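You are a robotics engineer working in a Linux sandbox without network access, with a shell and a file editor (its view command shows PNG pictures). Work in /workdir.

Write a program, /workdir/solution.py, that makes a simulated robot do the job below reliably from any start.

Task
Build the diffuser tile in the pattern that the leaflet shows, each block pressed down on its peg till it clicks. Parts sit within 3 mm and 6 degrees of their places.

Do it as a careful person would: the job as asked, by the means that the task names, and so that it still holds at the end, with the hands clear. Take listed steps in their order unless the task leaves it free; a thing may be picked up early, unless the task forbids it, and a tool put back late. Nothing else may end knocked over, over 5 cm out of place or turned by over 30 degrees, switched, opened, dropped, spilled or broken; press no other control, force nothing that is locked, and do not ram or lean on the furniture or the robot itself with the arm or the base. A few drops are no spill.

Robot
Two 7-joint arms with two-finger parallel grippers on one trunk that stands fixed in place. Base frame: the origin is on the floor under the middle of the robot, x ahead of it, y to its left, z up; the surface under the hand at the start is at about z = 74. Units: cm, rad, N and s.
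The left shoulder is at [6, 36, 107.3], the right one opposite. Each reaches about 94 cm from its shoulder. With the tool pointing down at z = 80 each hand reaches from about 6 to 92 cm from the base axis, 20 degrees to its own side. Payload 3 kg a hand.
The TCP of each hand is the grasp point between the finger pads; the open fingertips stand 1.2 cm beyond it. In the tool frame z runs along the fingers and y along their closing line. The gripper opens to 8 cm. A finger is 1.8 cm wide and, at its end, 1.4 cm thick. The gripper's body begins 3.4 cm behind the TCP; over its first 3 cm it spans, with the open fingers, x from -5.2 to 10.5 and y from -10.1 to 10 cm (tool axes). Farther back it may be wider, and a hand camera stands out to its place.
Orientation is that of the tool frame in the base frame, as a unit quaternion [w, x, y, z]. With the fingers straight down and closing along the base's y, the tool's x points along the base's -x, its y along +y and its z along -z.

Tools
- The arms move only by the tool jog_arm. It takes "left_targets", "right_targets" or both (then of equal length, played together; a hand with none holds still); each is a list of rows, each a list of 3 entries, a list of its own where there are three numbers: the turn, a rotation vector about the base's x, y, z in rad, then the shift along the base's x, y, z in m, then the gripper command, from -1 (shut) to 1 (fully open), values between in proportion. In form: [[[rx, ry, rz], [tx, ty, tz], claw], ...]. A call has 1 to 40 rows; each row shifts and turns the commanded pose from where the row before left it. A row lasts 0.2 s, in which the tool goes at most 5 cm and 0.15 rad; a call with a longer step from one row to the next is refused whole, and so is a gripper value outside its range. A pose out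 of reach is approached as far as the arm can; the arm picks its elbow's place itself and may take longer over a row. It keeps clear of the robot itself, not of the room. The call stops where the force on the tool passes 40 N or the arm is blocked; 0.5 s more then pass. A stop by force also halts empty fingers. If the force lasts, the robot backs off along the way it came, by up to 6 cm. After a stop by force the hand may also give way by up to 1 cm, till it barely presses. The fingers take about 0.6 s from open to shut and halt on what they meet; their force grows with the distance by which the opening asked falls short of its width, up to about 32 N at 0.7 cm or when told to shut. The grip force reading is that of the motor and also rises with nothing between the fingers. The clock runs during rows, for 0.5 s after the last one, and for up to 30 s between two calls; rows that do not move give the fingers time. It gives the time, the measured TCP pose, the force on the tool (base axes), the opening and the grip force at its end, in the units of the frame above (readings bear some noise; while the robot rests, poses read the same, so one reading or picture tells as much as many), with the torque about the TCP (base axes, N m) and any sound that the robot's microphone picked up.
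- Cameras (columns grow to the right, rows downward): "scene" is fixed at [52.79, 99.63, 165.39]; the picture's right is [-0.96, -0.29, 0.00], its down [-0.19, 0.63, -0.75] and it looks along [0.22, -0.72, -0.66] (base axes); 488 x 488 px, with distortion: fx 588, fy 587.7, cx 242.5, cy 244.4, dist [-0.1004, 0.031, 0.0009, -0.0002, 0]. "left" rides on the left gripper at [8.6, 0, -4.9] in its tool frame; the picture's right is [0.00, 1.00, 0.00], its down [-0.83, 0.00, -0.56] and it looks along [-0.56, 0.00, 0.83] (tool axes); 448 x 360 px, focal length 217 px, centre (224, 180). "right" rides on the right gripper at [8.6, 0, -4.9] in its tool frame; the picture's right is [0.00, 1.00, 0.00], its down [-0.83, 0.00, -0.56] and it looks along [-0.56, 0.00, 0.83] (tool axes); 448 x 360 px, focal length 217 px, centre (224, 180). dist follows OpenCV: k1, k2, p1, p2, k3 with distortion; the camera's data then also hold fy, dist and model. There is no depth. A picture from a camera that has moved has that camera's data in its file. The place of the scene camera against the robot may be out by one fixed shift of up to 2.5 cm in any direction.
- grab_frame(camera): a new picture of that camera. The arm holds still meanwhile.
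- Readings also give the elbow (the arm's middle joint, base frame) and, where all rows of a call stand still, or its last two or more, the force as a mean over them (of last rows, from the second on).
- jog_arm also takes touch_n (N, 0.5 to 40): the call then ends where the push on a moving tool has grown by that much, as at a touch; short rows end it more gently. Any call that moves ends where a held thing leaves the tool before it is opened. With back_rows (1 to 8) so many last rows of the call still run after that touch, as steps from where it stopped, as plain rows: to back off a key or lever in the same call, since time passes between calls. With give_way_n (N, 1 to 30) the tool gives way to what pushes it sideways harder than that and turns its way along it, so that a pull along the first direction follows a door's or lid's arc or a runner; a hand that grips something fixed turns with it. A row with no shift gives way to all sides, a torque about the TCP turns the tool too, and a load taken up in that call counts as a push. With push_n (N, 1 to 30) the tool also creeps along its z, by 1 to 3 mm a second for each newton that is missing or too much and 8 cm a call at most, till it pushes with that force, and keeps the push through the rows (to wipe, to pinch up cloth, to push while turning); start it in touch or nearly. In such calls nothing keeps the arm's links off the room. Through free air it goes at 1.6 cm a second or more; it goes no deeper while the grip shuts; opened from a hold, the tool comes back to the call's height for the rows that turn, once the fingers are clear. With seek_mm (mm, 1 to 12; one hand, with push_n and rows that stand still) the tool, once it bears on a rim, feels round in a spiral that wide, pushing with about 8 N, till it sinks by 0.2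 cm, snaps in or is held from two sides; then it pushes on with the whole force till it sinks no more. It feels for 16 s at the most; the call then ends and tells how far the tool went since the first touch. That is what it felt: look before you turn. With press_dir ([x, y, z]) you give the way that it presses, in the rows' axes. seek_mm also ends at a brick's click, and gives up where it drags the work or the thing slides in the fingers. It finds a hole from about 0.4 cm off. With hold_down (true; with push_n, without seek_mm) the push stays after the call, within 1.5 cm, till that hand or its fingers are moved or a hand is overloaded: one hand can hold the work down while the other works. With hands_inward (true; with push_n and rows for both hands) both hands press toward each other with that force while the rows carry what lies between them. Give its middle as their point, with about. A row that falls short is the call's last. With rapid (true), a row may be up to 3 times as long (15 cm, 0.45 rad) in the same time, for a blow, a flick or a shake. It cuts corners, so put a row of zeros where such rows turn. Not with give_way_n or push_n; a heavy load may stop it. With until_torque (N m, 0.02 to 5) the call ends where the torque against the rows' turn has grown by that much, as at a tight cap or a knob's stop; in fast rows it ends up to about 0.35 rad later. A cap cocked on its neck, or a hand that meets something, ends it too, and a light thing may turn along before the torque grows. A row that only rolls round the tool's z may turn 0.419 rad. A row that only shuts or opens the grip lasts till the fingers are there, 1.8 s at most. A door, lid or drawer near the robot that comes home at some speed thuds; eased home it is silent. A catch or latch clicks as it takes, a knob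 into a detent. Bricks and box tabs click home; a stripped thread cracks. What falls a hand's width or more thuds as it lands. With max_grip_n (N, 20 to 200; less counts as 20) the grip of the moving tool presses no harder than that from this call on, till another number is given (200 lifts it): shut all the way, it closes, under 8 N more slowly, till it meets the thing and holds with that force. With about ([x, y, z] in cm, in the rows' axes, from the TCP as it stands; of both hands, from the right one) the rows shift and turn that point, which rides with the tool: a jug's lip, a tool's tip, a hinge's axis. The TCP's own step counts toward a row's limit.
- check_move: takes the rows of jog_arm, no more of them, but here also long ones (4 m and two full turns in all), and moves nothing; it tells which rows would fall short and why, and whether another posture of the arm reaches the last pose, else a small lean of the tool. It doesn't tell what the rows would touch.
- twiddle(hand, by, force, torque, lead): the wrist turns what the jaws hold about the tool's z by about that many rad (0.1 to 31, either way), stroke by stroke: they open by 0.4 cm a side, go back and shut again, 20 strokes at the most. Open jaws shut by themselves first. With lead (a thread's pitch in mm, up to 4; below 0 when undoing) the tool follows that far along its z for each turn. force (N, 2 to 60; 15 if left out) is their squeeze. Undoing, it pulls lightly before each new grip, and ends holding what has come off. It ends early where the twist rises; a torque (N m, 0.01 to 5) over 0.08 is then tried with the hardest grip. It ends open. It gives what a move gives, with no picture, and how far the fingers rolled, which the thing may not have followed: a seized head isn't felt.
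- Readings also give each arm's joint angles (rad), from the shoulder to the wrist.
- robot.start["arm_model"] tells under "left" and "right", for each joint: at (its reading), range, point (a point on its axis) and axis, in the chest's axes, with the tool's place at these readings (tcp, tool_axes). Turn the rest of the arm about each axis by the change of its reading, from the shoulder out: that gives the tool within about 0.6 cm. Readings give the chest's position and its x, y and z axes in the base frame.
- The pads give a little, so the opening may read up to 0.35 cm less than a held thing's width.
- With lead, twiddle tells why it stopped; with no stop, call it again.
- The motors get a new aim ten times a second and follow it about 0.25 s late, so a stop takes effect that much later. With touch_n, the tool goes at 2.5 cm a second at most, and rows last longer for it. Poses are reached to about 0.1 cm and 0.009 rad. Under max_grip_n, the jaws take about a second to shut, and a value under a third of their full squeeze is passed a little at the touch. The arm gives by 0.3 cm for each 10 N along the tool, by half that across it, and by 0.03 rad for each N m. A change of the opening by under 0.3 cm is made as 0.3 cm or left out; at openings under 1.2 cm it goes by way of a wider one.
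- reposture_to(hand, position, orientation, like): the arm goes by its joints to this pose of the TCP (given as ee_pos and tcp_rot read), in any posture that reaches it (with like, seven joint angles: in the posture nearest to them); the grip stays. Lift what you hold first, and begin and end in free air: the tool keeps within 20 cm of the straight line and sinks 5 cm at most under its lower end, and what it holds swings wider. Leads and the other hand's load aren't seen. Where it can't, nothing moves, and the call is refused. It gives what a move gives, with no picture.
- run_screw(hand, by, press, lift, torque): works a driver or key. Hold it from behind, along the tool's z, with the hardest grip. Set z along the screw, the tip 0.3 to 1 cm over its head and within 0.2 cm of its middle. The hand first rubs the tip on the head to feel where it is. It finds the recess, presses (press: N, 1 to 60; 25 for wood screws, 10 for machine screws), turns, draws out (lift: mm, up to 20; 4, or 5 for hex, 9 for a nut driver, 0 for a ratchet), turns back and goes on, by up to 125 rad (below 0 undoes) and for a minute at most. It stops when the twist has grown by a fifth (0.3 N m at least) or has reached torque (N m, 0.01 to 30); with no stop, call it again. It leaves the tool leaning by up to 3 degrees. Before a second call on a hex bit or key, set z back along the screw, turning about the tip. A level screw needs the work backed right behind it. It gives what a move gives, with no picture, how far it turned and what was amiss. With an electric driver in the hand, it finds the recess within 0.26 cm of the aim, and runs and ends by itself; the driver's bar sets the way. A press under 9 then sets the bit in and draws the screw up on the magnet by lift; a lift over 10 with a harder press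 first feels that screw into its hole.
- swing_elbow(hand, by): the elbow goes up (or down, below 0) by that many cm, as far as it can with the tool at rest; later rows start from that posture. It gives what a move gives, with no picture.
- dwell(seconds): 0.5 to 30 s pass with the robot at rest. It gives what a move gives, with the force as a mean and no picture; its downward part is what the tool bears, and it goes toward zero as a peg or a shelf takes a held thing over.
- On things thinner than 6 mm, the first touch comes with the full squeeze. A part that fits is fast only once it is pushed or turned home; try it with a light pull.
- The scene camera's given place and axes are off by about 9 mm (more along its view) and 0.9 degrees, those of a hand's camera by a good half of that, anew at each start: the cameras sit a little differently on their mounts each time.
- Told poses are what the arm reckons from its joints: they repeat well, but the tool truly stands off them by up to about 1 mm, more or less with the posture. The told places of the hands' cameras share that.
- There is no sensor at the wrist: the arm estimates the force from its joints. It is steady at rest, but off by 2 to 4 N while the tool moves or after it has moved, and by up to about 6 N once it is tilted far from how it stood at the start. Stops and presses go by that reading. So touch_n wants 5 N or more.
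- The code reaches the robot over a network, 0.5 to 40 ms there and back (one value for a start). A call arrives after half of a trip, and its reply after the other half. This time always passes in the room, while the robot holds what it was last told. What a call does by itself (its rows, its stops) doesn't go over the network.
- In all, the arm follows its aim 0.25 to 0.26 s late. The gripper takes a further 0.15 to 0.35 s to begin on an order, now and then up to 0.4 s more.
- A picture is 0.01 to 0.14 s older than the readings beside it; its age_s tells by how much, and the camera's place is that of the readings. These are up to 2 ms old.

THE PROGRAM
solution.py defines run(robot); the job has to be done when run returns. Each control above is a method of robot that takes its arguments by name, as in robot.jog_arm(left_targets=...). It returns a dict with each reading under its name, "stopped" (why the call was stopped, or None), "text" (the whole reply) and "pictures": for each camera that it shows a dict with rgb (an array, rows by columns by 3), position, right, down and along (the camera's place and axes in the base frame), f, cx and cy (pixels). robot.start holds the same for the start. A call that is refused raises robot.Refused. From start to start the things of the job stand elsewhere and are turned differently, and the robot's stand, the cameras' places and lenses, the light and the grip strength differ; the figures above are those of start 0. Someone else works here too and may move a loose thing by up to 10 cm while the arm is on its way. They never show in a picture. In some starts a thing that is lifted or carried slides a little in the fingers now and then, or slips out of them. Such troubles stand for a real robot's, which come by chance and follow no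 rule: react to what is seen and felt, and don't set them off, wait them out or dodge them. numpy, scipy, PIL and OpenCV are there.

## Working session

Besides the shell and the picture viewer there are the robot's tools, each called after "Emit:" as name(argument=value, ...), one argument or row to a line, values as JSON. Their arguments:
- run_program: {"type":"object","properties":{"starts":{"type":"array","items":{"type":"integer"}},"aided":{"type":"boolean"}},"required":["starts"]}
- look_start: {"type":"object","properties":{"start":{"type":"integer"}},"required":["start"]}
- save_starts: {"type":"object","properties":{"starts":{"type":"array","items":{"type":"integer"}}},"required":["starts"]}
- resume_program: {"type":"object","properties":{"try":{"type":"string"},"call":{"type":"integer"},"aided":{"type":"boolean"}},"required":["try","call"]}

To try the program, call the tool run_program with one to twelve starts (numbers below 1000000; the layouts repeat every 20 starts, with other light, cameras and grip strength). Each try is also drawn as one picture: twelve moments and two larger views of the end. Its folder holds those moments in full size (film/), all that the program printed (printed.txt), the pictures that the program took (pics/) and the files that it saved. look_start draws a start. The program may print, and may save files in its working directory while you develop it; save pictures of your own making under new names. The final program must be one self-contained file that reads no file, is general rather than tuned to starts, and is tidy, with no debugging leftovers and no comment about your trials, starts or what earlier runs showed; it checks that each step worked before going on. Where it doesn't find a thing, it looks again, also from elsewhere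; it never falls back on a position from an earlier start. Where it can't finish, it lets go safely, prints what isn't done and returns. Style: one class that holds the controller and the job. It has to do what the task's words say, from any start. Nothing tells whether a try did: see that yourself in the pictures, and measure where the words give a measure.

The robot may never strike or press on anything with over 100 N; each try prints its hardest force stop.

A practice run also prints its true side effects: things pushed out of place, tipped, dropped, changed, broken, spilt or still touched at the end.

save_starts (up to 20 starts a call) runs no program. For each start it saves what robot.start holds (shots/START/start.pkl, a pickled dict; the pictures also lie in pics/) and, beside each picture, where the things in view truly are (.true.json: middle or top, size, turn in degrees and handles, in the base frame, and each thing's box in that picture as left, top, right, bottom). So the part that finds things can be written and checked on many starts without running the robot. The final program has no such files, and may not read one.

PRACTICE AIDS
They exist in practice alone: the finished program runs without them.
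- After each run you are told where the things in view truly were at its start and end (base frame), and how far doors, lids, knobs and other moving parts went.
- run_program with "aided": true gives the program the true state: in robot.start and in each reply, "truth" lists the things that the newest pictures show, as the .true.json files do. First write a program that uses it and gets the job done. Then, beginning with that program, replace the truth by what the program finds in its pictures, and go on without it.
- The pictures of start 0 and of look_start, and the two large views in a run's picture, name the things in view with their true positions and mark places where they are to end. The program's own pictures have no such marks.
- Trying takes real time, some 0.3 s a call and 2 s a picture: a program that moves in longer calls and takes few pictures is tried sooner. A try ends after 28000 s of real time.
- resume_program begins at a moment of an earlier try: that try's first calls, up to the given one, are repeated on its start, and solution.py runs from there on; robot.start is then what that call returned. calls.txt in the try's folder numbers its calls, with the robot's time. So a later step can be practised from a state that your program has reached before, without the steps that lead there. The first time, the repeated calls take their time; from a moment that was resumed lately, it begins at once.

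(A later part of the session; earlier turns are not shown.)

```bash
cd /workdir && cat src/00_head.py src/10_motion.py src/20_geometry.py
```

```text
"""Builds the diffuser tile that the leaflet shows, with two arms and their hand cameras.

Lengths are in cm, forces in N, angles in rad.  A pose is a pair (position, rotation matrix).
"""
import contextlib
import itertools
from types import SimpleNamespace as Record

import cv2
import numpy as np
from scipy.optimize import least_squares, linear_sum_assignment
from scipy.sparse.csgraph import dijkstra
from scipy.spatial.transform import Rotation

HANDS = ("left", "right")
SIDE = {"left": 1, "right": -1}
UP = np.array([0.0, 0.0, 1.0])
DEG = np.pi / 180

# The kit.  The kinds stand in the order of the leaflet's steps.
LENGTH = {"birch": 3.5, "cedar": 6.0, "oak": 8.5, "walnut": 11.0}
WIDTH = 4.0
PITCH = 4.3
PLATE_HALF, PLATE_THICK = 9.2, 1.8
PEG_HALF, PEG_TIP_HALF, PEG_SHOULDER, PEG_HEIGHT = 0.7, 0.5, 1.1, 1.4
MARK_HALF, HOLE_HALF = 1.7, 0.73
STOP_WIDTH, STOP_HEIGHT = 1.7, 1.0
# How far a block's fit may shift and turn, about the base's axes.
NUDGED = (0.3, 0.3, 1e-4, 1e-4, 1e-4, 0.1)
STANDING = (0.5, 0.5, 0.1, 0.002, 0.002, 0.15)
FALLEN = (0.5, 0.5, 0.5, 0.15, 0.15, 0.15)
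CELLS = list(itertools.product(range(4), repeat=2))

# Usual colours, as the mean and spread of log(red / green), log(green / blue) and log(red).
COLOURS = {
    "birch": ((0.19, 0.07, 5.0), (0.10, 0.13, 0.5)), "cedar": ((1.0, 0.05, 4.6), (0.20, 0.17, 0.6)),
    "oak": ((0.44, 0.65, 4.8), (0.12, 0.30, 0.6)), "walnut": ((0.52, -0.08, 3.7), (0.20, 0.28, 0.55)),
    "board": ((-0.02, -0.19, 4.1), (0.11, 0.11, 0.4)), "table": ((0.11, -0.33, 4.7), (0.07, 0.10, 0.25)),
}
# The leaflet's inks in the same terms, against its paper.
INKS = {"birch": (0.15, 0.27, -0.29), "cedar": (0.89, 0.08, -0.61), "oak": (0.37, 0.78, -0.39), "walnut": (0.3, -0.06, -1.35)}

# The robot.
TABLE_Z = 74.0
ARM_SPAN, WRIST_OFFSET, HAND_LENGTH = 71.9, 8.8, 20.7
TOOL_DOWN = np.diag([-1.0, 1.0, -1.0])
FINGER_TIP = 1.2
PLAY, LITTLE_PLAY = 1.6, 0.9
OPEN, PICKING, RELEASING, SHUT = 8.0, WIDTH + PLAY, WIDTH + LITTLE_PLAY, 0.0
LEAST_GAP, LEAST_SLACK = 0.25, 0.9
MOST_LEAN, MOST_ROLL = 57 * DEG, 41 * DEG
UNTWISTED = [0.0, -0.5, 0.0, 2.5, 0.0, 1.1, 0.0]

# Yaw (from the way that the arm points), lean and roll of the left hand, in degrees, for looking at a thing.
ROUND_PLATE = ((0, 20, 0), (0, -10, 0), (65, 0, -20), (-65, 0, 25), (-120, -10, 20), (-170, -25, 0))
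ROUND_BLOCK = ((100, 8, 0), (50, 14, 0), (0, 14, 0), (-55, 14, 0), (-110, 8, 0), (-175, 0, 0))


class TileBuilder:
    """The controller and the job."""

    class Trouble(Exception):
        """A step did not work."""

    def __init__(self, robot):
        self.robot = robot
        self.reading = robot.start
        self.opening = {hand: OPEN for hand in HANDS}
        self.held = {hand: None for hand in HANDS}  # in the tool's frame
        self.mount = {hand: np.zeros(6) for hand in HANDS}  # shift and turn of the camera from its told pose
        self.lens = {hand: self.lens_in_tool(hand) for hand in HANDS}
        self.circles = {}  # for each hand, the pictures on which its camera is calibrated
        self.holds = {}  # for each kind, the ways of holding it
        self.failures = []  # hands and poses at which a step went wrong
        self.mirages = []  # places where a block seemed to be, but was not
        self.handled_at = None  # where a block was last reached for, or lost
        self.random = np.random.default_rng(0)
        self.clicked = False
        self.plate = None
        self.board = None
        self.pattern = {}
        self.fixtures = []
        self.loose = []
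        self.seated = set()
        self.silent = set()  # cells whose block is down, but was not heard to click
        self.surveyed = False

    # ------------------------------------------------------------------ the arms

    def pose(self, hand):
        w, x, y, z = self.reading[hand + "_tcp_rot"]
        return np.array(self.reading[hand + "_ee_pos"], float), Rotation.from_quat([x, y, z, w]).as_matrix()

    @staticmethod
    def turn(vector):
        return Rotation.from_rotvec(vector).as_matrix()

    @staticmethod
    def near(pose, other, distance, angle):
        return np.linalg.norm(pose[0] - other[0]) < distance and np.trace(pose[1].T @ other[1]) > 1 + 2 * np.cos(angle)

    def attitude(self, yaw, lean=0.0, roll=0.0):
        return self.turn(yaw * UP) @ self.turn([roll, 0, 0]) @ self.turn([0, -lean, 0]) @ TOOL_DOWN

    def shoulder(self, hand):
        return np.array(self.reading["chest position"]) + self.robot.start["arm_model"][hand]["point"][0]

    def heading(self, hand, pose):
        """The tool's yaw, counted so that it is continuous over the wrist's range, and the wrist's room."""
        arm = pose[0] - self.shoulder(hand)
        middle = np.arctan2(arm[1], arm[0]) - SIDE[hand] * 45 * DEG
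        off = (np.arctan2(-pose[1][0, 1], pose[1][1, 1]) - middle + np.pi) % (2 * np.pi) - np.pi
        return middle + off, 164 * DEG - abs(off)

    def yaw_to(self, hand, pose):
        """How far the wrist has to turn to get there."""
        return abs(self.heading(hand, pose)[0] - self.heading(hand, self.pose(hand))[0])

    def wrist(self, hand, pose):
        """Where the wrist bends: behind the hand, and off its axis toward the shoulder."""
        axis = pose[1][:, 2]
        back = pose[0] - HAND_LENGTH * axis
        inward = self.shoulder(hand) - back
        inward -= (inward @ axis) * axis
        return back + WRIST_OFFSET * inward / np.linalg.norm(inward)

    def inward(self, hand, position):
        """The level direction from there to the hand's shoulder."""
        way = (self.shoulder(hand) - position) * [1, 1, 0]
        return way / np.linalg.norm(way)

    def slack(self, hand, pose):
        """How far the arm is from being stretched."""
        return ARM_SPAN - np.linalg.norm(self.wrist(hand, pose) - self.shoulder(hand))

    def between(self, hand, start, end, step, fine=1):
        """Poses from start to end, that many for each row; the wrist goes the way round that it can, and begins first."""
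        yaw0, yaw1 = self.heading(hand, start)[0], self.heading(hand, end)[0]
        tilt0, tilt1 = self.turn(-yaw0 * UP) @ start[1], self.turn(-yaw1 * UP) @ end[1]
        swing = Rotation.from_matrix(tilt1 @ tilt0.T).as_rotvec()
        shifts = int(np.linalg.norm(end[0] - start[0]) / step) + 1
        count = max(int((abs(yaw1 - yaw0) + np.linalg.norm(swing)) / 0.14) + 1, shifts)
        least = min(1.5, self.slack(hand, start), self.slack(hand, end)) - 0.1
        while True:
            poses = []
            for share in np.arange(1, count * fine + 1) / (count * fine):
                position = end[0] + (start[0] - end[0]) * min((1 - share) * count / shifts, 1)
                rotation = self.turn((yaw0 + share * (yaw1 - yaw0)) * UP) @ self.turn(share * swing) @ tilt0
                poses.append(self.within_reach(hand, (position, rotation), least))
            if np.linalg.norm(np.diff([start[0]] + [pose[0] for pose in poses[fine - 1::fine]], axis=0), axis=1).max() < 4.9:
                return poses
            count, shifts = count + 1, shifts + 1

    def within_reach(self, hand, pose, slack):
        """The pose, drawn level toward the shoulder till the arm has that much slack."""
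        for _ in range(4):
            pose = (pose[0] + self.inward(hand, pose[0]) * max(slack - self.slack(hand, pose), 0), pose[1])
        return pose

    @staticmethod
    def raised(pose, rise):
        return pose[0] + rise * UP, pose[1]

    @staticmethod
    def backed(pose, distance):
        """The pose, drawn back as steeply as the fingers can slide off what is between them."""
        way = UP - pose[1][2, 1] * pose[1][:, 1]
        return pose[0] + distance * way / np.linalg.norm(way), pose[1]

    def targets(self, hand, rows):
        claw = self.opening[hand] / 4 - 1
        return {hand + "_targets": [[turn.tolist(), (shift / 100).tolist(), claw] for turn, shift in rows]}

    def jog(self, hand, rows, **options):
        """Runs rows of (turn, shift); tells whether they ran to their end."""
        self.reading = self.robot.jog_arm(**self.targets(hand, rows), **options)
        self.clicked |= any(line.startswith("heard") and ("snap" in line or "click" in line)
                            for line in self.reading["text"].splitlines())
        if self.held[hand] and (self.reading[hand + "_width"] < WIDTH - 1 or "left the tool" in str(self.reading["stopped"])):
            self.held[hand], self.handled_at = None, self.pose(hand)[0]
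            raise self.Trouble("a block slipped out of the fingers")
        return not self.reading["stopped"]

    def rest(self, hand, rows=1, **options):
        return self.jog(hand, [(np.zeros(3), np.zeros(3))] * rows, **options)

    def set_fingers(self, hand, opening):
        if opening != self.opening[hand]:
            self.opening[hand] = opening
            self.rest(hand)

    def path(self, hand, waypoints, step):
        poses = [self.pose(hand)]
        for waypoint in waypoints:
            poses += self.between(hand, poses[-1], waypoint, step) + [waypoint]
        return poses

    @staticmethod
    def rows(poses):
        return [(Rotation.from_matrix(b[1] @ a[1].T).as_rotvec(), b[0] - a[0]) for a, b in zip(poses, poses[1:])]

    def reaches(self, hand, waypoints):
        """Whether the arm's joints allow it to go through the waypoints from where it is.  Nothing moves."""
        poses = self.path(hand, waypoints, 4.0)
        rows = self.rows([poses[k] for k in np.unique(np.linspace(0, len(poses) - 1, 41).astype(int))])
        try:
            return "fall short" not in self.robot.check_move(**self.targets(hand, rows))["text"]
        except self.robot.Refused:
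            return False

    def follow(self, hand, waypoints, step=4.0, **options):
        """Goes by straight lines through the waypoints; tells whether the tool got to the last."""
        poses = self.path(hand, waypoints, step)
        rows = self.rows(poses)
        if not all(self.jog(hand, rows[first:first + 40], **options) for first in range(0, len(rows), 40)):
            return False
        return self.near(self.pose(hand), poses[-1], 0.6, 0.04)

    def slide(self, hand, shift, step=2.0, **options):
        """A straight move without any turn."""
        count = int(np.linalg.norm(shift) / step) + 1
        return self.jog(hand, [(np.zeros(3), shift / count)] * count, **options)

    def lower(self, hand, position):
        """Comes down to the position, but no further than to a touch."""
        return self.slide(hand, position - self.pose(hand)[0], 0.5, touch_n=8)

    def straight_way(self, hand, goal):
        """Waypoints to a pose in free air: up as far as needed, across and down."""
        start, obstacles = self.pose(hand), self.obstacles()
        opening, held = self.reading[hand + "_width"], self.held[hand]
        needed = min(1.2, *(self.clearances(hand, [start, goal], opening, obstacles, held) - 0.1))
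        for height in np.arange(min(start[0][2], goal[0][2]), 116, 1.5):
            up, over = (self.within_reach(hand, self.raised(end, max(height - end[0][2], 0)), min(self.slack(hand, end), LEAST_SLACK))
                        for end in (start, goal))
            across = [up] + self.between(hand, up, over, self.stride(hand), 3)
            if self.clearances(hand, across, opening, obstacles, held).min() >= max(needed, 0.5):
                return [pose for pose, end in ((up, start), (over, goal)) if pose[0][2] > end[0][2]] + [goal]
        raise self.Trouble(f"there is no clear way for the {hand} arm")

    def low_way(self, hand, goal):
        """Waypoints on which a block is carried round what stands tall, not high over it; None if there are none."""
        start, held = self.pose(hand), self.held[hand]
        ends, spots = np.array([start[0][:2], goal[0][:2]]), self.board_spots(2.0)[:, :2]
        detours = np.linalg.norm(spots[:, None] - ends, axis=2).sum(1) - np.linalg.norm(ends[0] - ends[1])
        spots = np.vstack([ends, spots[detours < 16]])
        lines = spots[:, None, None] + (spots - spots[:, None])[:, :, None] * np.linspace(0, 1, 30)[:, None]
        rest = self.floor - self.bottom(self.carried(held, (np.zeros(3), start[1])))

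        def cost(rows, heights):
            return rows * (1 + ((heights - rest) / 4) ** 2)

        rows = np.linalg.norm(spots - spots[:, None], axis=2) / self.stride(hand) + 2
        levels = [self.least_heights(hand, [end[1]], lines).max(2) for end in (start, goal)]
        costs, before = zip(*(dijkstra(cost(rows, levels[k]), indices=k, return_predecessors=True) for k in (0, 1)))
        turns = [start[1]] + [pose[1] for pose in self.between(hand, start, goal, np.inf)]
        turning = self.least_heights(hand, turns, spots)
        poses = [[(np.append(spot, height), end[1]) for end in (start, goal)] for spot, height in zip(spots, turning)]
        barred = [any(self.pose_cost(hand, pose, 0, 1) == np.inf for pose in pair) for pair in poses]
        pivot = np.argmin(sum(costs) + cost(self.yaw_to(hand, goal) / 0.14, turning) + np.where(barred, np.inf, 0))
        stops, heights = poses[pivot], [turning[pivot]]
        for k, end in enumerate((start, goal)):
            here, stops, heights = pivot, stops[::-1], heights[::-1]
            while here != k:
                heights.append(levels[k][here, before[k][here]])
                here = before[k][here]
                stops.append((np.append(spots[here], 0), end[1]))
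        heights = np.array([start[0][2], *heights, goal[0][2]])
        heights = np.minimum(np.maximum.accumulate(heights), np.maximum.accumulate(heights[::-1])[::-1])
        way = [(np.append(stop[0][:2], height), stop[1]) for k, stop in enumerate(stops) for height in heights[k:k + 2]]
        way = [a for a, b in zip(way[1:], way[2:]) if not self.near(a, b, 0.3, 0.1)] + [goal]
        gaps = self.clearances(hand, self.path(hand, way, 1.0), self.reading[hand + "_width"], self.obstacles(), held)
        return way if gaps.min() > max(min(1.0, gaps[0] - 0.1, gaps[-1] - 0.1), 0.5) and self.reaches(hand, way) else None

    def stride(self, hand):
        return 3.0 if self.held[hand] else 4.0

    def travel(self, hand, goal):
        far = np.linalg.norm((goal[0] - self.pose(hand)[0])[:2]) > WIDTH
        way = self.held[hand] and far and self.low_way(hand, goal) or self.straight_way(hand, goal)
        if not self.follow(hand, way, self.stride(hand)):
            raise self.Trouble(f"the {hand} arm did not get where it was sent")

    def parking(self, hand):
        return self.shoulder(hand) + [38, SIDE[hand] * 11, 2], self.attitude(0)

    def parked(self, hand):
        return np.linalg.norm(self.pose(hand)[0] - self.parking(hand)[0]) < 2

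    def twisted(self, hand, limit):
        return abs(self.reading[hand + "_joint angles"][0]) > limit and not self.held[hand]

    def park(self, *hands):
        """Takes the hands out of the way, and untwists an arm whose elbow has wandered."""
        for hand in itertools.filterfalse(self.parked, hands):
            self.travel(hand, self.parking(hand))
            if self.twisted(hand, 0.5):
                with contextlib.suppress(self.robot.Refused):
                    self.reading = self.robot.reposture_to(hand=hand, position=self.reading[hand + "_ee_pos"],
                                                           orientation=self.reading[hand + "_tcp_rot"], like=UNTWISTED)

    @staticmethod
    def other(hand):
        return HANDS[1 - HANDS.index(hand)]

    def go(self, hand, goal):
        """Travels to the goal with the other hand out of the way."""
        self.park(self.other(hand), *[hand] * self.twisted(hand, 1.6))
        self.travel(hand, goal)

    def above(self, hand, pose, least, gap=1.3):
        """The lowest pose, at least that much above the given one, at which the hand and its load are well clear."""
        poses = [(self.raised if self.held[hand] else self.backed)(pose, rise) for rise in np.arange(least, 30, 0.5)]
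        clear = self.clearances(hand, poses, self.reading[hand + "_width"], self.obstacles(), self.held[hand]) >= gap
        return poses[np.argmax(clear) if clear.any() else 0]

    def settle(self, hand, goal, point):
        """Corrects the tool's pose till it is level with the goal and the point (tool frame) is where it should be."""
        for _ in range(4):
            position, rotation = self.pose(hand)
            if Rotation.from_matrix(goal[1] @ rotation.T).magnitude() < 0.008:
                break
            self.follow(hand, [goal], 2.0)
        for _ in range(3):
            position, rotation = self.pose(hand)
            miss = goal[0] + goal[1] @ point - position - rotation @ point
            if np.linalg.norm(miss[:2]) < 0.08:
                break
            self.slide(hand, miss)
        return np.linalg.norm(miss[:2]) < 0.3

    # ------------------------------------------------------------------ solids

    @staticmethod
    def box(centre, half, rotation=np.eye(3), **more):
        return Record(centre=np.array(centre, float), half=np.array(half, float), rotation=rotation, **more)

    def hand_boxes(self, pose, opening):
        """Body, camera, its stalk, the box opposite, the wrist and both fingers."""
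        parts = [((0, 0, -4.9), (2.1, 10.2, 1.5)), ((0, 0, -8.4), (3.1, 10.4, 2.0)),
                 ((9.1, 0, -6.6), (1.5, 1.3, 1.75)), ((5.0, 0, -8.0), (3.0, 0.6, 1.5)),
                 ((-3.6, 0, -6.4), (1.6, 1.7, 1.8)), ((0, 0, -18), (5.0, 5.0, 8.0))]
        for side in (-1, 1):
            parts += [((0, side * (opening / 2 + 0.7), 0.1), (0.9, 0.7, 1.1)),
                      ((0, side * (opening / 2 + 1.2), -1.6), (1.0, 0.85, 0.6)),
                      ((0, side * (opening / 2 + 1.7), -2.8), (1.05, 0.95, 0.6))]
        return [self.box(pose[0] + pose[1] @ centre, half, pose[1]) for centre, half in parts]

    @staticmethod
    def stacked(boxes):
        return [np.array([getattr(box, name) for box in boxes]) for name in ("centre", "half", "rotation")]

    def gaps(self, some, others):
        """The gap between each of some boxes and each of the others, by their separating axes."""
        (centre_a, half_a, axes_a), (centre_b, half_b, axes_b) = self.stacked(some), self.stacked(others)
        local = np.einsum("abi,bij->abj", centre_a[:, None] - centre_b, axes_b)
        gaps = np.linalg.norm(np.maximum(abs(local) - half_b, 0), axis=2) - np.linalg.norm(half_a, axis=1)[:, None]
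        a, b = np.nonzero(gaps < 3)
        rows_a, rows_b = axes_a[a].swapaxes(1, 2), axes_b[b].swapaxes(1, 2)
        crossed = np.cross(rows_a[:, :, None], rows_b[:, None]).reshape(-1, 9, 3)
        sizes = np.linalg.norm(crossed, axis=2, keepdims=True)
        axes = np.concatenate([rows_a, rows_b, np.where(sizes > 0.02, crossed / np.maximum(sizes, 0.02), rows_a[:, :1])], 1)
        extent = abs(axes @ axes_a[a]) @ half_a[a, :, None] + abs(axes @ axes_b[b]) @ half_b[b, :, None]
        gaps[a, b] = (abs(axes @ (centre_b[b] - centre_a[a])[..., None]) - extent).max(axis=(1, 2))
        return gaps

    def carried(self, held, pose):
        """A block whose pose is given in the tool's frame, in the base frame."""
        return self.block(held.kind, pose[0] + pose[1] @ held.centre, pose[1] @ held.rotation)

    def load_boxes(self, held, pose):
        """The room that a held block takes up, allowing for it to slide down; more if it is not known how it is held."""
        if held is None:
            return []
        block = self.carried(held, pose)
        return [block, self.box(block.centre - 0.7 * UP, block.half + 3 * held.doubtful, block.rotation)]

    def clearances(self, hand, poses, opening, obstacles, held=None):
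        """For each pose, the least gap between the obstacles and the hand, with its wrist, forearm and load."""
        parts = []
        for pose in poses:
            wrist = self.wrist(hand, pose)
            forearm = wrist + 13 * self.inward(hand, wrist) + 2 * UP
            parts += self.hand_boxes(pose, opening) + [self.box(wrist, (7.5, 7.5, 5.5)), self.box(forearm, (6, 6, 5.5))]
            parts += self.load_boxes(held, pose)
        return self.gaps(parts, obstacles).reshape(len(poses), -1).min(1) if poses else np.zeros(0)

    @staticmethod
    def bottom(box):
        return box.centre[2] - abs(box.rotation[2]) @ box.half

    @staticmethod
    def upright(block):
        return block.rotation[2, 2] > np.cos(4 * DEG)

    @property
    def floor(self):
        """The height of the board on which the plate and the blocks lie."""
        return self.plate.centre[2] - PLATE_THICK

    def on_plate(self, offset, half):
        return self.box(self.plate.centre + self.plate.rotation @ offset, half, self.plate.rotation)

    def seat(self, cell):
        """The block that belongs in the cell, as it will sit there."""
        kind = self.pattern[cell]
        return self.block(kind, self.plate.centre + self.plate.rotation @ self.cell_offset(cell) + UP * LENGTH[kind] / 2,
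                          self.plate.rotation)

    def open_cells(self, *kinds):
        return [cell for cell, kind in self.pattern.items() if kind in kinds and cell not in self.seated]

    def solids(self, *but):
        """The blocks that are known, loose or seated, and the plate."""
        blocks = [block for block in self.loose if not any(block is other for other in but)]
        plate = self.on_plate(-UP * PLATE_THICK / 2, [PLATE_HALF, PLATE_HALF, PLATE_THICK / 2])
        return blocks + [self.seat(cell) for cell in self.seated] + [plate]

    def obstacles(self, *but):
        """What a hand must keep clear of.  While the blocks' places are in doubt, that is a layer as tall as they are."""
        if self.plate is None:
            return [self.box([70, 0, TABLE_Z], [100, 100, 18])]
        ground = self.box(self.plate.centre - UP * PLATE_THICK, [100, 100, 0 if self.surveyed else max(LENGTH.values()) + 2])
        pegs = [self.on_plate(self.cell_offset(cell), [PEG_HALF, PEG_HALF, PEG_HEIGHT]) for cell in self.open_cells(*LENGTH)]
        stops = self.on_plate(-UP * PLATE_THICK, [PLATE_HALF + STOP_WIDTH, PLATE_HALF + STOP_WIDTH, STOP_HEIGHT])
        return self.solids(*but) + pegs + self.fixtures + [stops, ground]

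    def first_hit(self, eye, rays, boxes, margin=0.0):
        """At what multiple of each ray from the eye it first meets one of the boxes; infinite if it misses."""
        nearest = np.full(len(rays), np.inf)
        for box in boxes:
            start, way = (eye - box.centre) @ box.rotation, rays @ box.rotation + 1e-12
            low, high = (-box.half - margin - start) / way, (box.half + margin - start) / way
            enter, leave = np.minimum(low, high).max(1), np.maximum(low, high).min(1)
            nearest = np.where((enter < leave) & (enter > 0), np.minimum(nearest, enter), nearest)
        return nearest

    def surface(self, boxes, spots, margin, side):
        """The height at which the boxes are first met at each spot of a level grid, from above (side 1) or below."""
        eye = side * 1e6 * UP
        rays = np.insert(spots.reshape(-1, 2), 2, 0, axis=1) - eye
        return (eye[2] * (1 - self.first_hit(eye, rays, boxes, margin))).reshape(spots.shape[:2]).astype(np.float32)

    def least_heights(self, hand, rotations, spots):
        """How high the tool must be at each spot, for it and its load to be clear in all these attitudes."""
        corner, reach = spots.reshape(-1, 2).min(0), 14
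        places = np.rint(spots - corner).astype(int)
        grid = np.moveaxis(np.indices(places.reshape(-1, 2).max(0) + 2 * reach + 1), 0, -1) - reach
        tops = cv2.dilate(self.surface(self.obstacles(), corner + grid, 1.0, 1), np.ones((3, 3)))
        poses = [(np.zeros(3), rotation) for rotation in rotations]
        parts = [part for pose in poses
                 for part in self.hand_boxes(pose, self.reading[hand + "_width"]) + self.load_boxes(self.held[hand], pose)]
        underside = self.surface(parts, grid[:2 * reach + 1, :2 * reach + 1], 0.4, -1)
        heights = (np.lib.stride_tricks.sliding_window_view(tops, underside.shape) - underside).max((2, 3))
        return heights[places[..., 0], places[..., 1]].astype(float)

    def board_spots(self, spacing):
        """A grid of places on the board at which a block is well within its edges."""
        ahead, aside = (np.linspace(-half, half, int(2 * half / spacing) + 1) for half in self.board.half[:2] - 0.8 * WIDTH)
        return self.board.centre + np.stack(np.meshgrid(ahead, aside, 0), -1).reshape(-1, 3) @ self.board.rotation.T

    @staticmethod
    def outline(edges, spacing):
        """Points along edges (start, end, normals of the two faces), each with its direction and normals."""
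        points = []
        for start, end, normal_a, normal_b in (map(np.array, edge) for edge in edges):
            length = np.linalg.norm(end - start)
            count = max(int(length / spacing), 1)
            points += [(start + (end - start) * (k + 1) / (count + 1), (end - start) / length, normal_a, normal_b)
                       for k in range(count)]
        return np.array(points, float)

    @staticmethod
    def box_edges(half, centre=(0, 0, 0)):
        unit = np.eye(3)
        for along, (a, b) in itertools.product(range(3), itertools.product((-1, 1), repeat=2)):
            normal_a, normal_b = a * unit[along - 1], b * unit[along - 2]
            middle = centre + (normal_a + normal_b) * half
            yield middle - unit[along] * half, middle + unit[along] * half, normal_a, normal_b

    @staticmethod
    def cell_offset(cell):
        return np.array([cell[0] - 1.5, cell[1] - 1.5, 0]) * PITCH

    def plate_edges(self, mark, pegs):
        """The plate's rim, its mark and the given pegs, from the middle of its top."""
        sides = [np.array(side, float) for side in ((1, 0, 0), (0, 1, 0), (-1, 0, 0), (0, -1, 0))]
        for out, along in zip(sides, sides[1:] + sides[:1]):
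            def edge(middle, half, normal_a, normal_b):
                return middle + half * (out - along), middle + half * (out + along), normal_a, normal_b
            yield edge(0, PLATE_HALF, UP, UP)
            yield edge(self.cell_offset(mark), MARK_HALF, UP, UP)
            for foot in map(self.cell_offset, pegs):
                slope = out + UP * (PEG_HALF - PEG_TIP_HALF) / (PEG_HEIGHT - PEG_SHOULDER)
                yield edge(foot, PEG_HALF, out, out)
                yield edge(foot + UP * PEG_SHOULDER, PEG_HALF, out, slope)
                yield edge(foot + UP * PEG_HEIGHT, PEG_TIP_HALF, UP, UP)
                corner = foot + PEG_HALF * (out + along)
                yield corner, corner + UP * PEG_SHOULDER, out, along
```

```bash
cd /workdir && cat src/30_vision.py src/40_plate.py src/45_leaflet.py
```

```text
    # ------------------------------------------------------------------ pictures

    def look(self, hand):
        return self.view_of(hand, self.robot.grab_frame(camera=hand)["pictures"][hand])

    def lens_in_tool(self, hand):
        """The told place of the hand's camera and the way that it looks, in the tool's frame."""
        picture, (position, rotation) = self.robot.start["pictures"][hand], self.pose(hand)
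        return (picture["position"] - position) @ rotation, picture["along"] @ rotation

    def viewpoint(self, hand, target, rotation, least):
        """The nearest pose in free air, at least that far off, from which the camera looks at the target."""
        place, along = self.lens[hand]
        poses = [self.within_reach(hand, (target - rotation @ (place + distance * along), rotation), 1.5)
                 for distance in np.arange(least, 60)]
        return poses[np.argmax(self.clearances(hand, poses, OPEN, self.obstacles()) > 2)]

    def look_from(self, hand, pose):
        """A picture from the pose, or from as near to it as the arm reaches; None if that is not in free air."""
        pose = self.within_reach(hand, pose, 1.5)
        if self.clearances(hand, [pose], OPEN, self.obstacles())[0] < 1.5 or self.heading(hand, pose)[1] < 0.05:
            return None
        self.go(hand, pose)
        self.set_fingers(hand, OPEN)
        return self.look(hand)

    def circle(self, hand, target, attitudes, distance):
        """Pictures of the target from all round."""
        side, arm, views = SIDE[hand], target - self.shoulder(hand), []
        for yaw, lean, roll in attitudes:
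            rotation = self.attitude(np.arctan2(arm[1], arm[0]) + side * yaw * DEG, lean * DEG, side * roll * DEG)
            views.append(self.look_from(hand, self.viewpoint(hand, target, rotation, distance)))
        return [view for view in views if view]

    def view_of(self, hand, picture):
        rgb = np.ascontiguousarray(picture["rgb"], np.float32)
        return Record(hand=hand, rgb=rgb, smooth=cv2.GaussianBlur(rgb, (0, 0), 0.7), maps={},
                      eye=np.array(picture["position"], float),
                      axes=np.column_stack([picture[name] for name in ("right", "down", "along")]),
                      focal=picture["f"], middle=np.array([picture["cx"], picture["cy"]]) - 0.5,
                      tool=self.pose(hand), opening=self.reading[hand + "_width"])

    def camera(self, view, mount=None):
        """The camera's true pose: the told one, corrected by how it sits on its mount."""
        mount = self.mount[view.hand] if mount is None else mount
        return view.eye + view.axes @ mount[:3], view.axes @ self.turn(mount[3:])

    def project(self, view, points, camera=None):
        eye, axes = camera or self.camera(view)
        local = (points - eye) @ axes
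        return local[..., :2] / np.maximum(local[..., 2:], 0.1) * view.focal + view.middle

    def rays(self, view, pixels):
        flat = (np.asarray(pixels, float) - view.middle) / view.focal
        return np.column_stack([flat, np.ones(len(flat))]) @ self.camera(view)[1].T

    def on_level(self, view, pixels, height):
        eye, rays = self.camera(view)[0], self.rays(view, pixels)
        return eye + rays * ((height - eye[2]) / rays[:, 2:])

    @staticmethod
    def inside(view, pixels, border=3):
        return ((pixels >= border) & (pixels < np.array(view.rgb.shape[1::-1]) - 1 - border)).all(-1)

    def fingers(self, view):
        return [self.box(part.centre, part.half + 0.2, part.rotation)
                for part in self.hand_boxes(view.tool, view.opening)[-6:]]

    def edge_maps(self, view, blur):
        """For each of 12 directions, how clearly an edge runs that way at each pixel, from 0 to 1."""
        if blur not in view.maps:
            image = np.log(view.smooth + 14)
            grad_u, grad_v = (cv2.Sobel(image, cv2.CV_32F, *order, scale=1 / 8) for order in ((1, 0), (0, 1)))
            v, u = np.mgrid[-4:5, -4:5]
            maps = []
            for angle in np.arange(12) * np.pi / 12:
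                c, s = np.float32(np.cos(angle)), np.float32(np.sin(angle))
                kernel = np.exp(-(c * u + s * v) ** 2 / 8 - (c * v - s * u) ** 2 / 0.5)
                across, along = (np.linalg.norm(cv2.filter2D(grad, -1, kernel / kernel.sum()), axis=2)
                                 for grad in (c * grad_v - s * grad_u, c * grad_u + s * grad_v))
                strength = np.maximum(across - 1.5 * along - 0.01, 0)
                strength = strength / (strength + 0.04) * (across / (cv2.dilate(across, np.ones((3, 3))) + 1e-6)) ** 2
                spread = cv2.dilate(strength, cv2.getStructuringElement(cv2.MORPH_ELLIPSE, (2 * blur + 1,) * 2))
                maps.append(cv2.GaussianBlur(spread, (0, 0), 0.5 + blur / 2))
            view.maps[blur] = (np.array(maps) * 255).astype(np.uint8)
        return view.maps[blur]

    def depth_map(self, view, boxes):
        """How far along the camera's axis the fingers or the boxes lie, at every third pixel."""
        v, u = np.mgrid[1:view.rgb.shape[0]:3, 1:view.rgb.shape[1]:3]
        rays = self.rays(view, np.column_stack([u.ravel(), v.ravel()]))
        return self.first_hit(self.camera(view)[0], rays, self.fingers(view) + boxes).reshape(u.shape)

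    def edge_scores(self, scene, outline, centres, rotations, blur):
        """For many poses of an outline: the mean clearness of its edges in view, and the share in view."""
        total, count = np.zeros((2, len(centres)))
        for view, depth in zip(scene.views, scene.depths):
            eye, axes = self.camera(view)
            maps = self.edge_maps(view, blur)
            shifts, turns = ((centres - eye) @ axes).astype(np.float32), (axes.T @ rotations).astype(np.float32)
            middles = self.project(view, centres)
            in_view = np.flatnonzero(self.inside(view, middles, -60))
            for some in np.array_split(in_view, len(in_view) // 2000 + 1):
                point, way, normal_a, normal_b = np.tensordot(turns[some], outline.astype(np.float32), (2, 2)).transpose(3, 1, 0, 2)
                point = point + shifts[some].T[:, :, None]
                flat = point[:2] / np.maximum(point[2], 0.1)
                u, v = (flat[k] * view.focal + (view.middle[k] + 0.5) for k in (0, 1))
                seen = (np.minimum((normal_a * point).sum(0), (normal_b * point).sum(0)) < 0) & (u > 2) & (v > 2)
                seen &= (u < maps.shape[2] - 3) & (v < maps.shape[1] - 3)
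                u, v = (u * seen).astype(int), (v * seen).astype(int)
                seen &= point[2] < depth[v // 3, u // 3] + 0.5
                slope = way[:2] - flat * way[2]
                direction = np.rint(np.arctan2(slope[1], slope[0]) * (12 / np.pi)).astype(int) % 12
                total[some] += (maps[direction, v, u] * seen).sum(1) / 255
                count[some] += seen.sum(1)
        return total / (count + 0.1 * len(outline) * len(scene.views)), count / len(outline)

    def match_edges(self, view, camera, pose, outline, hiding, reach):
        """The outline's points in view, their normals in the picture and the edge found near each."""
        point, way, normal_a, normal_b = (outline @ pose[1].T).swapaxes(0, 1)
        point = point + pose[0]
        sight = point - camera[0]
        facing = np.array([(normal * sight).sum(1) for normal in (normal_a, normal_b)]) / np.linalg.norm(sight, axis=1)
        pixel = self.project(view, point, camera)
        sliver = (abs(facing).min(0) < 0.06) & (facing.max(0) < 0)
        seen = (facing.min(0) < -0.06) & ~sliver & self.inside(view, pixel, 5)
        seen[seen] = self.first_hit(camera[0], sight[seen], self.fingers(view) + hiding, 0.08) > 0.97
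        if not seen.any():
            return None
        pixel = pixel[seen]
        along = self.project(view, point[seen] + 0.01 * way[seen], camera) - pixel
        along /= np.linalg.norm(along, axis=1, keepdims=True) + 1e-12
        normal = along[:, ::-1] * [-1, 1]
        offsets = np.arange(-reach - 1, reach + 1.1, 0.5)
        line = pixel[:, None] + offsets[:, None] * normal[:, None]
        profile = sum(cv2.remap(view.smooth, (line + k * along[:, None]).astype(np.float32), None, cv2.INTER_CUBIC,
                                borderMode=cv2.BORDER_REPLICATE) for k in (-1.2, 0, 1.2)) / 3
        slope = np.linalg.norm(profile[:, 2:] - profile[:, :-2], axis=2)
        before, here, after = slope[:, :-2], slope[:, 1:-1], slope[:, 2:]
        contrast = here / (np.linalg.norm(profile[:, 2:-2], axis=2) + 25)
        merit = np.sqrt(contrast) * ((here >= before) & (here > after)) * np.exp(-0.7 * (offsets[2:-2] / reach) ** 2)
        best = np.arange(len(pixel)), merit.argmax(1)
        shift = offsets[2:-2][best[1]] + 0.25 * ((before - after) / np.minimum(before - 2 * here + after, -1e-6))[best]
        weight = np.clip((contrast[best] - 0.015) / 0.05, 0, 1) * (merit[best] > 0)
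        return Record(points=outline[seen, 0], normal=normal, pixel=pixel + np.where(weight > 0, shift, 0)[:, None] * normal,
                      weight=weight)

    def fit_edges(self, views, outline, place, spread, hiding, reaches, start=None):
        """Fits the numbers from which place(numbers, view) makes the camera's pose and the outline's.

        The numbers are expected within spread of zero.  Gives them, the share of the outline's points
        in view that lie on an edge, and how many points are in view.
        """
        numbers = np.zeros(len(spread)) if start is None else start
        for reach in reaches:
            matches = [(view, self.match_edges(view, *place(numbers, view), outline, hiding, reach)) for view in views]
            matches = [(view, match) for view, match in matches if match]
            if not matches:
                return numbers, 0.0, 0
            weight = np.concatenate([match.weight for _, match in matches])

            def misses(trial):
                parts = []
                for view, match in matches:
                    camera, (centre, rotation) = place(trial, view)
                    pixels = self.project(view, match.points @ rotation.T + centre, camera)
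                    parts.append(((pixels - match.pixel) * match.normal).sum(1))
                return np.concatenate(parts)

            for _ in range(3):
                miss = misses(numbers)
                slopes = np.column_stack([misses(numbers + 1e-3 * step) - miss for step in np.diag(spread)]) * 1e3
                trust = weight / (1 + (miss / (0.25 * reach + 0.1)) ** 2)
                numbers = numbers - spread * np.linalg.solve(slopes.T * trust @ slopes + np.eye(len(spread)),
                                                             slopes.T * trust @ miss + numbers / spread)
        return numbers, float(np.mean((weight > 0.3) & (abs(misses(numbers)) < 0.8))), len(weight)

    # ------------------------------------------------------------------ the plate

    @staticmethod
    def quadrilateral(contour):
        """The four corners of a contour that is nearly a quadrilateral, clockwise in the picture, or None."""
        hull = cv2.convexHull(contour)
        for tolerance in (0.02, 0.04, 0.06):
            corners = cv2.approxPolyDP(hull, tolerance * cv2.arcLength(hull, True), True)
            if len(corners) == 4 and abs(cv2.contourArea(corners) / max(cv2.contourArea(contour), 1) - 1) < 0.2:
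                return corners[:, 0].astype(float)
        return None

    def marks(self, view):
        """The corners of every dark square with a bright dot in it."""
        found = []
        for level in (50, 75, 35, 100):
            contours, tree = cv2.findContours((view.smooth[..., 0] < level).astype(np.uint8), cv2.RETR_CCOMP,
                                              cv2.CHAIN_APPROX_NONE)
            for dot, (_, _, _, parent) in zip(contours, tree[0] if contours else ()):
                if parent >= 0 and 12 < cv2.contourArea(dot) < 2000 and 2 < cv2.contourArea(contours[parent]) / cv2.contourArea(dot) < 8:
                    corners = self.quadrilateral(contours[parent])
                    if corners is not None and all(np.linalg.norm(corners.mean(0) - other.mean(0)) > 4 for other in found):
                        found.append(corners)
        return found

    def spot_plate(self, view):
        """Looks for the plate around each mark in the picture."""
        best, plate = 0.42, None
        scene = self.scene([view], [])
        eye = self.camera(view)[0]
        for corners in self.marks(view):
            square = self.on_level(view, corners, TABLE_Z + PLATE_THICK)
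            sides = (square - np.roll(square, 1, axis=0)) @ [1, 1j, 0]
            if (self.rays(view, corners)[:, 2] > 0).any() or abs(abs(sides) / (2 * MARK_HALF) - 1).max() > 0.45:
                continue
            yaw = np.angle((sides ** 4).sum()) / 4
            trials = [(eye + (square.mean(0) - eye) * (1 - rise / (eye[2] - square[0, 2])), self.turn((yaw + turn) * UP))
                      for rise in np.arange(-2, 6, 0.4) for turn in np.arange(-8, 9) * DEG]
            spots, rotations = map(np.array, zip(*trials))
            for mark in CELLS:
                centres = spots - rotations @ self.cell_offset(mark)
                outline = self.outline(self.plate_edges(mark, [cell for cell in CELLS if cell != mark]), 1.0)
                scores, shares = self.edge_scores(scene, outline, centres, rotations, 1)
                k = np.argmax(scores * (shares > 0.4))
                if scores[k] > best and shares[k] > 0.4:
                    best, plate = scores[k], Record(centre=centres[k], rotation=rotations[k], mark=mark)
        return plate

    def calibrate(self, hand, views, height_known=False):
        """Fits the camera's seat on the hand and the plate's pose to views of the plate from many sides."""
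        plate = self.plate
        spread = np.array([0.6, 0.6, 0.6, 0.01, 0.01, 0.01, 2.0, 2.0, 1e-4 if height_known else 2.0, 0.1])

        def place(numbers, view):
            return self.camera(view, numbers[:6]), (plate.centre + numbers[6:9], self.turn(numbers[9] * UP) @ plate.rotation)

        square = self.cell_offset(plate.mark) + MARK_HALF * np.array([[1, 1, 0], [1, -1, 0], [-1, -1, 0], [-1, 1, 0]])
        sightings = []
        for view in views:
            expected = self.project(view, square @ plate.rotation.T + plate.centre)
            middles = [corners.mean(0) for corners in self.marks(view)
                       if 0.55 < cv2.contourArea(np.float32(corners)) / cv2.contourArea(np.float32(expected)) < 1.6]
            middle = min(middles, key=lambda middle: np.linalg.norm(middle - expected.mean(0)), default=np.inf)
            if np.linalg.norm(middle - expected.mean(0)) < 45:
                sightings.append((view, middle))
        if len(sightings) < 4:
            return False

        def misses(numbers):
            parts = [numbers / spread]
            for view, middle in sightings:
                camera, (centre, rotation) = place(numbers, view)
                parts.append(self.project(view, square @ rotation.T + centre, camera).mean(0) - middle)
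            return np.concatenate(parts)

        numbers = least_squares(misses, np.zeros(10), x_scale=spread, loss="soft_l1").x
        rim = self.outline(self.plate_edges(plate.mark, []), 0.5)
        numbers = self.fit_edges(views, rim, place, spread, [], (6, 4, 2), numbers)[0]
        whole = self.outline(self.plate_edges(plate.mark, [cell for cell in CELLS if cell != plate.mark]), 0.4)
        numbers, support, _ = self.fit_edges(views, whole, place, spread, [], (2, 1.5, 1.5), numbers)
        if support < 0.4:
            return False
        self.mount[hand] = numbers[:6]
        plate.centre, plate.rotation = place(numbers, views[0])[1]
        return True

    def find_plate(self):
        """Looks for the plate from where the hands are, then from further places over the table."""
        views = [self.view_of(hand, self.robot.start["pictures"][hand]) for hand in HANDS]
        self.plate = self.spot_plate(views[0]) or self.spot_plate(views[1])
        self.park(*HANDS)
        for ahead, aside, hand in itertools.product((64, 48, 74), (8, 26, 44), HANDS):
            if self.plate is None:
                view = self.look_from(hand, (np.array([ahead, SIDE[hand] * aside, 104.0]), self.attitude(0)))
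                self.plate = view and self.spot_plate(view)
        if self.plate is None:
            raise self.Trouble("the plate was not found")

    def measure_plate(self, hand):
        """Calibrates the hand's camera on the plate; looks a second time from further off if that fails."""
        for distance in (18, 24):
            views = self.circle(hand, self.plate.centre, ROUND_PLATE, distance)
            if self.calibrate(hand, views):
                self.circles[hand] = views
                return
        self.plate = None
        raise self.Trouble(f"the plate could not be measured with the {hand} camera")

    def refine_plate(self, view):
        """Fits the plate, with the blocks on it, to this picture; tells how much of its outline lies on edges."""
        plate, held = self.plate, self.held[view.hand]
        edges = list(self.plate_edges(plate.mark, [cell for cell in self.pattern if cell not in self.seated]))
        for cell in self.seated:
            half = self.seat(cell).half
            edges += self.box_edges(half, self.cell_offset(cell) + UP * half[2])

        def place(numbers, _):
            return self.camera(view), (plate.centre + numbers[:3], self.turn(numbers[3] * UP) @ plate.rotation)

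        hiding = self.solids()[:-1] + ([self.carried(held, view.tool)] if held else [])
        numbers, support, count = self.fit_edges([view], self.outline(edges, 0.3), place, np.array([0.1, 0.1, 0.003, 0.005]),
                                                 hiding, (5, 3, 2, 1.5))
        if support > 0.4 and count > 60:
            plate.centre, plate.rotation = place(numbers, view)[1]
        return support

    # ------------------------------------------------------------------ the leaflet

    def read_plan(self, view):
        """Reads the leaflet's view from above: the kind in each cell, and the corners of the drawing."""
        for level in (90, 70, 110, 55, 130):
            dark = (view.smooth[..., 2] < level).astype(np.uint8)
            for contour in cv2.findContours(cv2.morphologyEx(dark, cv2.MORPH_OPEN, np.ones((3, 3))), cv2.RETR_LIST,
                                            cv2.CHAIN_APPROX_NONE)[0]:
                corners = self.quadrilateral(contour) if 1200 < cv2.contourArea(contour) < 30000 else None
                if corners is not None and self.inside(view, corners).all():
                    kinds = self.read_cells(view, corners)
                    if kinds is not None:
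                        return Record(kinds=kinds, corners=corners, view=view)
        return None

    @staticmethod
    def read_cells(view, corners):
        """The 4 x 4 kinds in a drawing of the tile, with "mark" in the marked cell; None if it is no such drawing."""
        square = PLATE_HALF * np.float32([[-1, -1], [-1, 1], [1, 1], [1, -1]])
        homography = cv2.getPerspectiveTransform(square, np.float32(corners))

        def colours(points):
            pixels = cv2.perspectiveTransform(np.float32(points)[None], homography)
            return np.log(cv2.remap(view.smooth, pixels, None, cv2.INTER_LINEAR, borderMode=cv2.BORDER_REPLICATE)[0] + 8)

        paper = np.median(colours(np.vstack([square, (square + np.roll(square, 1, 0)) / 2]) * 1.1), axis=0)
        ring = np.array([point for point in itertools.product((-1, 0, 1), repeat=2) if any(point)])
        kinds = np.empty((4, 4), object)
        for cell in CELLS:
            middle = (np.array(cell) - 1.5) * PITCH
            rim, dot = colours(middle + 1.2 * ring) - paper, colours(middle + 0.3 * ring) - paper
            red, green, blue = np.median(np.vstack([rim, dot]), axis=0)
            misfit = {kind: np.linalg.norm((np.array([red - green, green - blue, red]) - ink) * [1, 1, 0.6]) for kind, ink in INKS.items()}
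            if np.median(dot) - np.median(rim) > 0.5 and np.median(dot) > -0.6:
                kinds[cell] = "mark"
            elif min(misfit.values()) < 0.3 and np.median(abs(rim - np.median(dot, axis=0))) < 0.15:
                kinds[cell] = min(misfit, key=misfit.get)
            else:
                return None
        return kinds if (kinds == "mark").sum() == 1 and len(set(kinds.flat)) > 3 else None

    def read_leaflet(self):
        """Looks round from above the plate till two pictures show the same plan."""
        hand, plans = min(HANDS, key=lambda hand: np.linalg.norm(self.plate.centre - self.shoulder(hand))), []
        for yaw in (0, -35, 35, -70, 70):
            for ahead, aside in ((4, 0), (4, 9), (4, -9), (-3, 18), (-3, -18)):
                place = self.plate.centre + self.turn(yaw * DEG * UP) @ [ahead, aside, 25]
                view = self.look_from(hand, (place, self.attitude((yaw - aside / 2) * DEG, 27 * DEG)))
                plan = view and self.read_plan(view)
                if plan and self.align_plan(plan):
                    for other in plans:
                        if (other.kinds == plan.kinds).all():
                            self.pattern = {cell: plan.kinds[cell] for cell in CELLS if cell != self.plate.mark}
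                            self.fixtures.append(self.leaflet_box([plan, other]))
                            return
                    plans.append(plan)
        raise self.Trouble("the leaflet could not be read")

    def align_plan(self, plan):
        """Turns the plan till its mark lies as the plate's does."""
        for _ in range(4):
            if plan.kinds[self.plate.mark] == "mark":
                return True
            plan.kinds, plan.corners = np.rot90(plan.kinds), np.roll(plan.corners, -1, axis=0)
        return False

    def leaflet_box(self, plans):
        """The room that the leaflet takes up, from where its drawing is seen; that is in its lower right corner."""
        corners = []
        for k in range(4):
            rays = [self.rays(plan.view, plan.corners[k:k + 1])[0] for plan in plans]
            across = [np.eye(3) - np.outer(ray, ray) / (ray @ ray) for ray in rays]
            corners.append(np.linalg.solve(sum(across), sum(a @ self.camera(plan.view)[0] for a, plan in zip(across, plans))))
        normal = np.cross(corners[3] - corners[1], corners[2] - corners[0])
        size = np.sqrt(np.linalg.norm(normal) / 2)
        normal /= np.linalg.norm(normal)
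        right = np.cross(UP, normal) / np.linalg.norm(np.cross(UP, normal))
        axes = np.column_stack([right, np.cross(normal, right), normal])
        return self.box(np.mean(corners, axis=0) + axes @ [-1.5 * size, 0.8 * size, 0], [2.4 * size, 1.7 * size, 1.0], axes)
```

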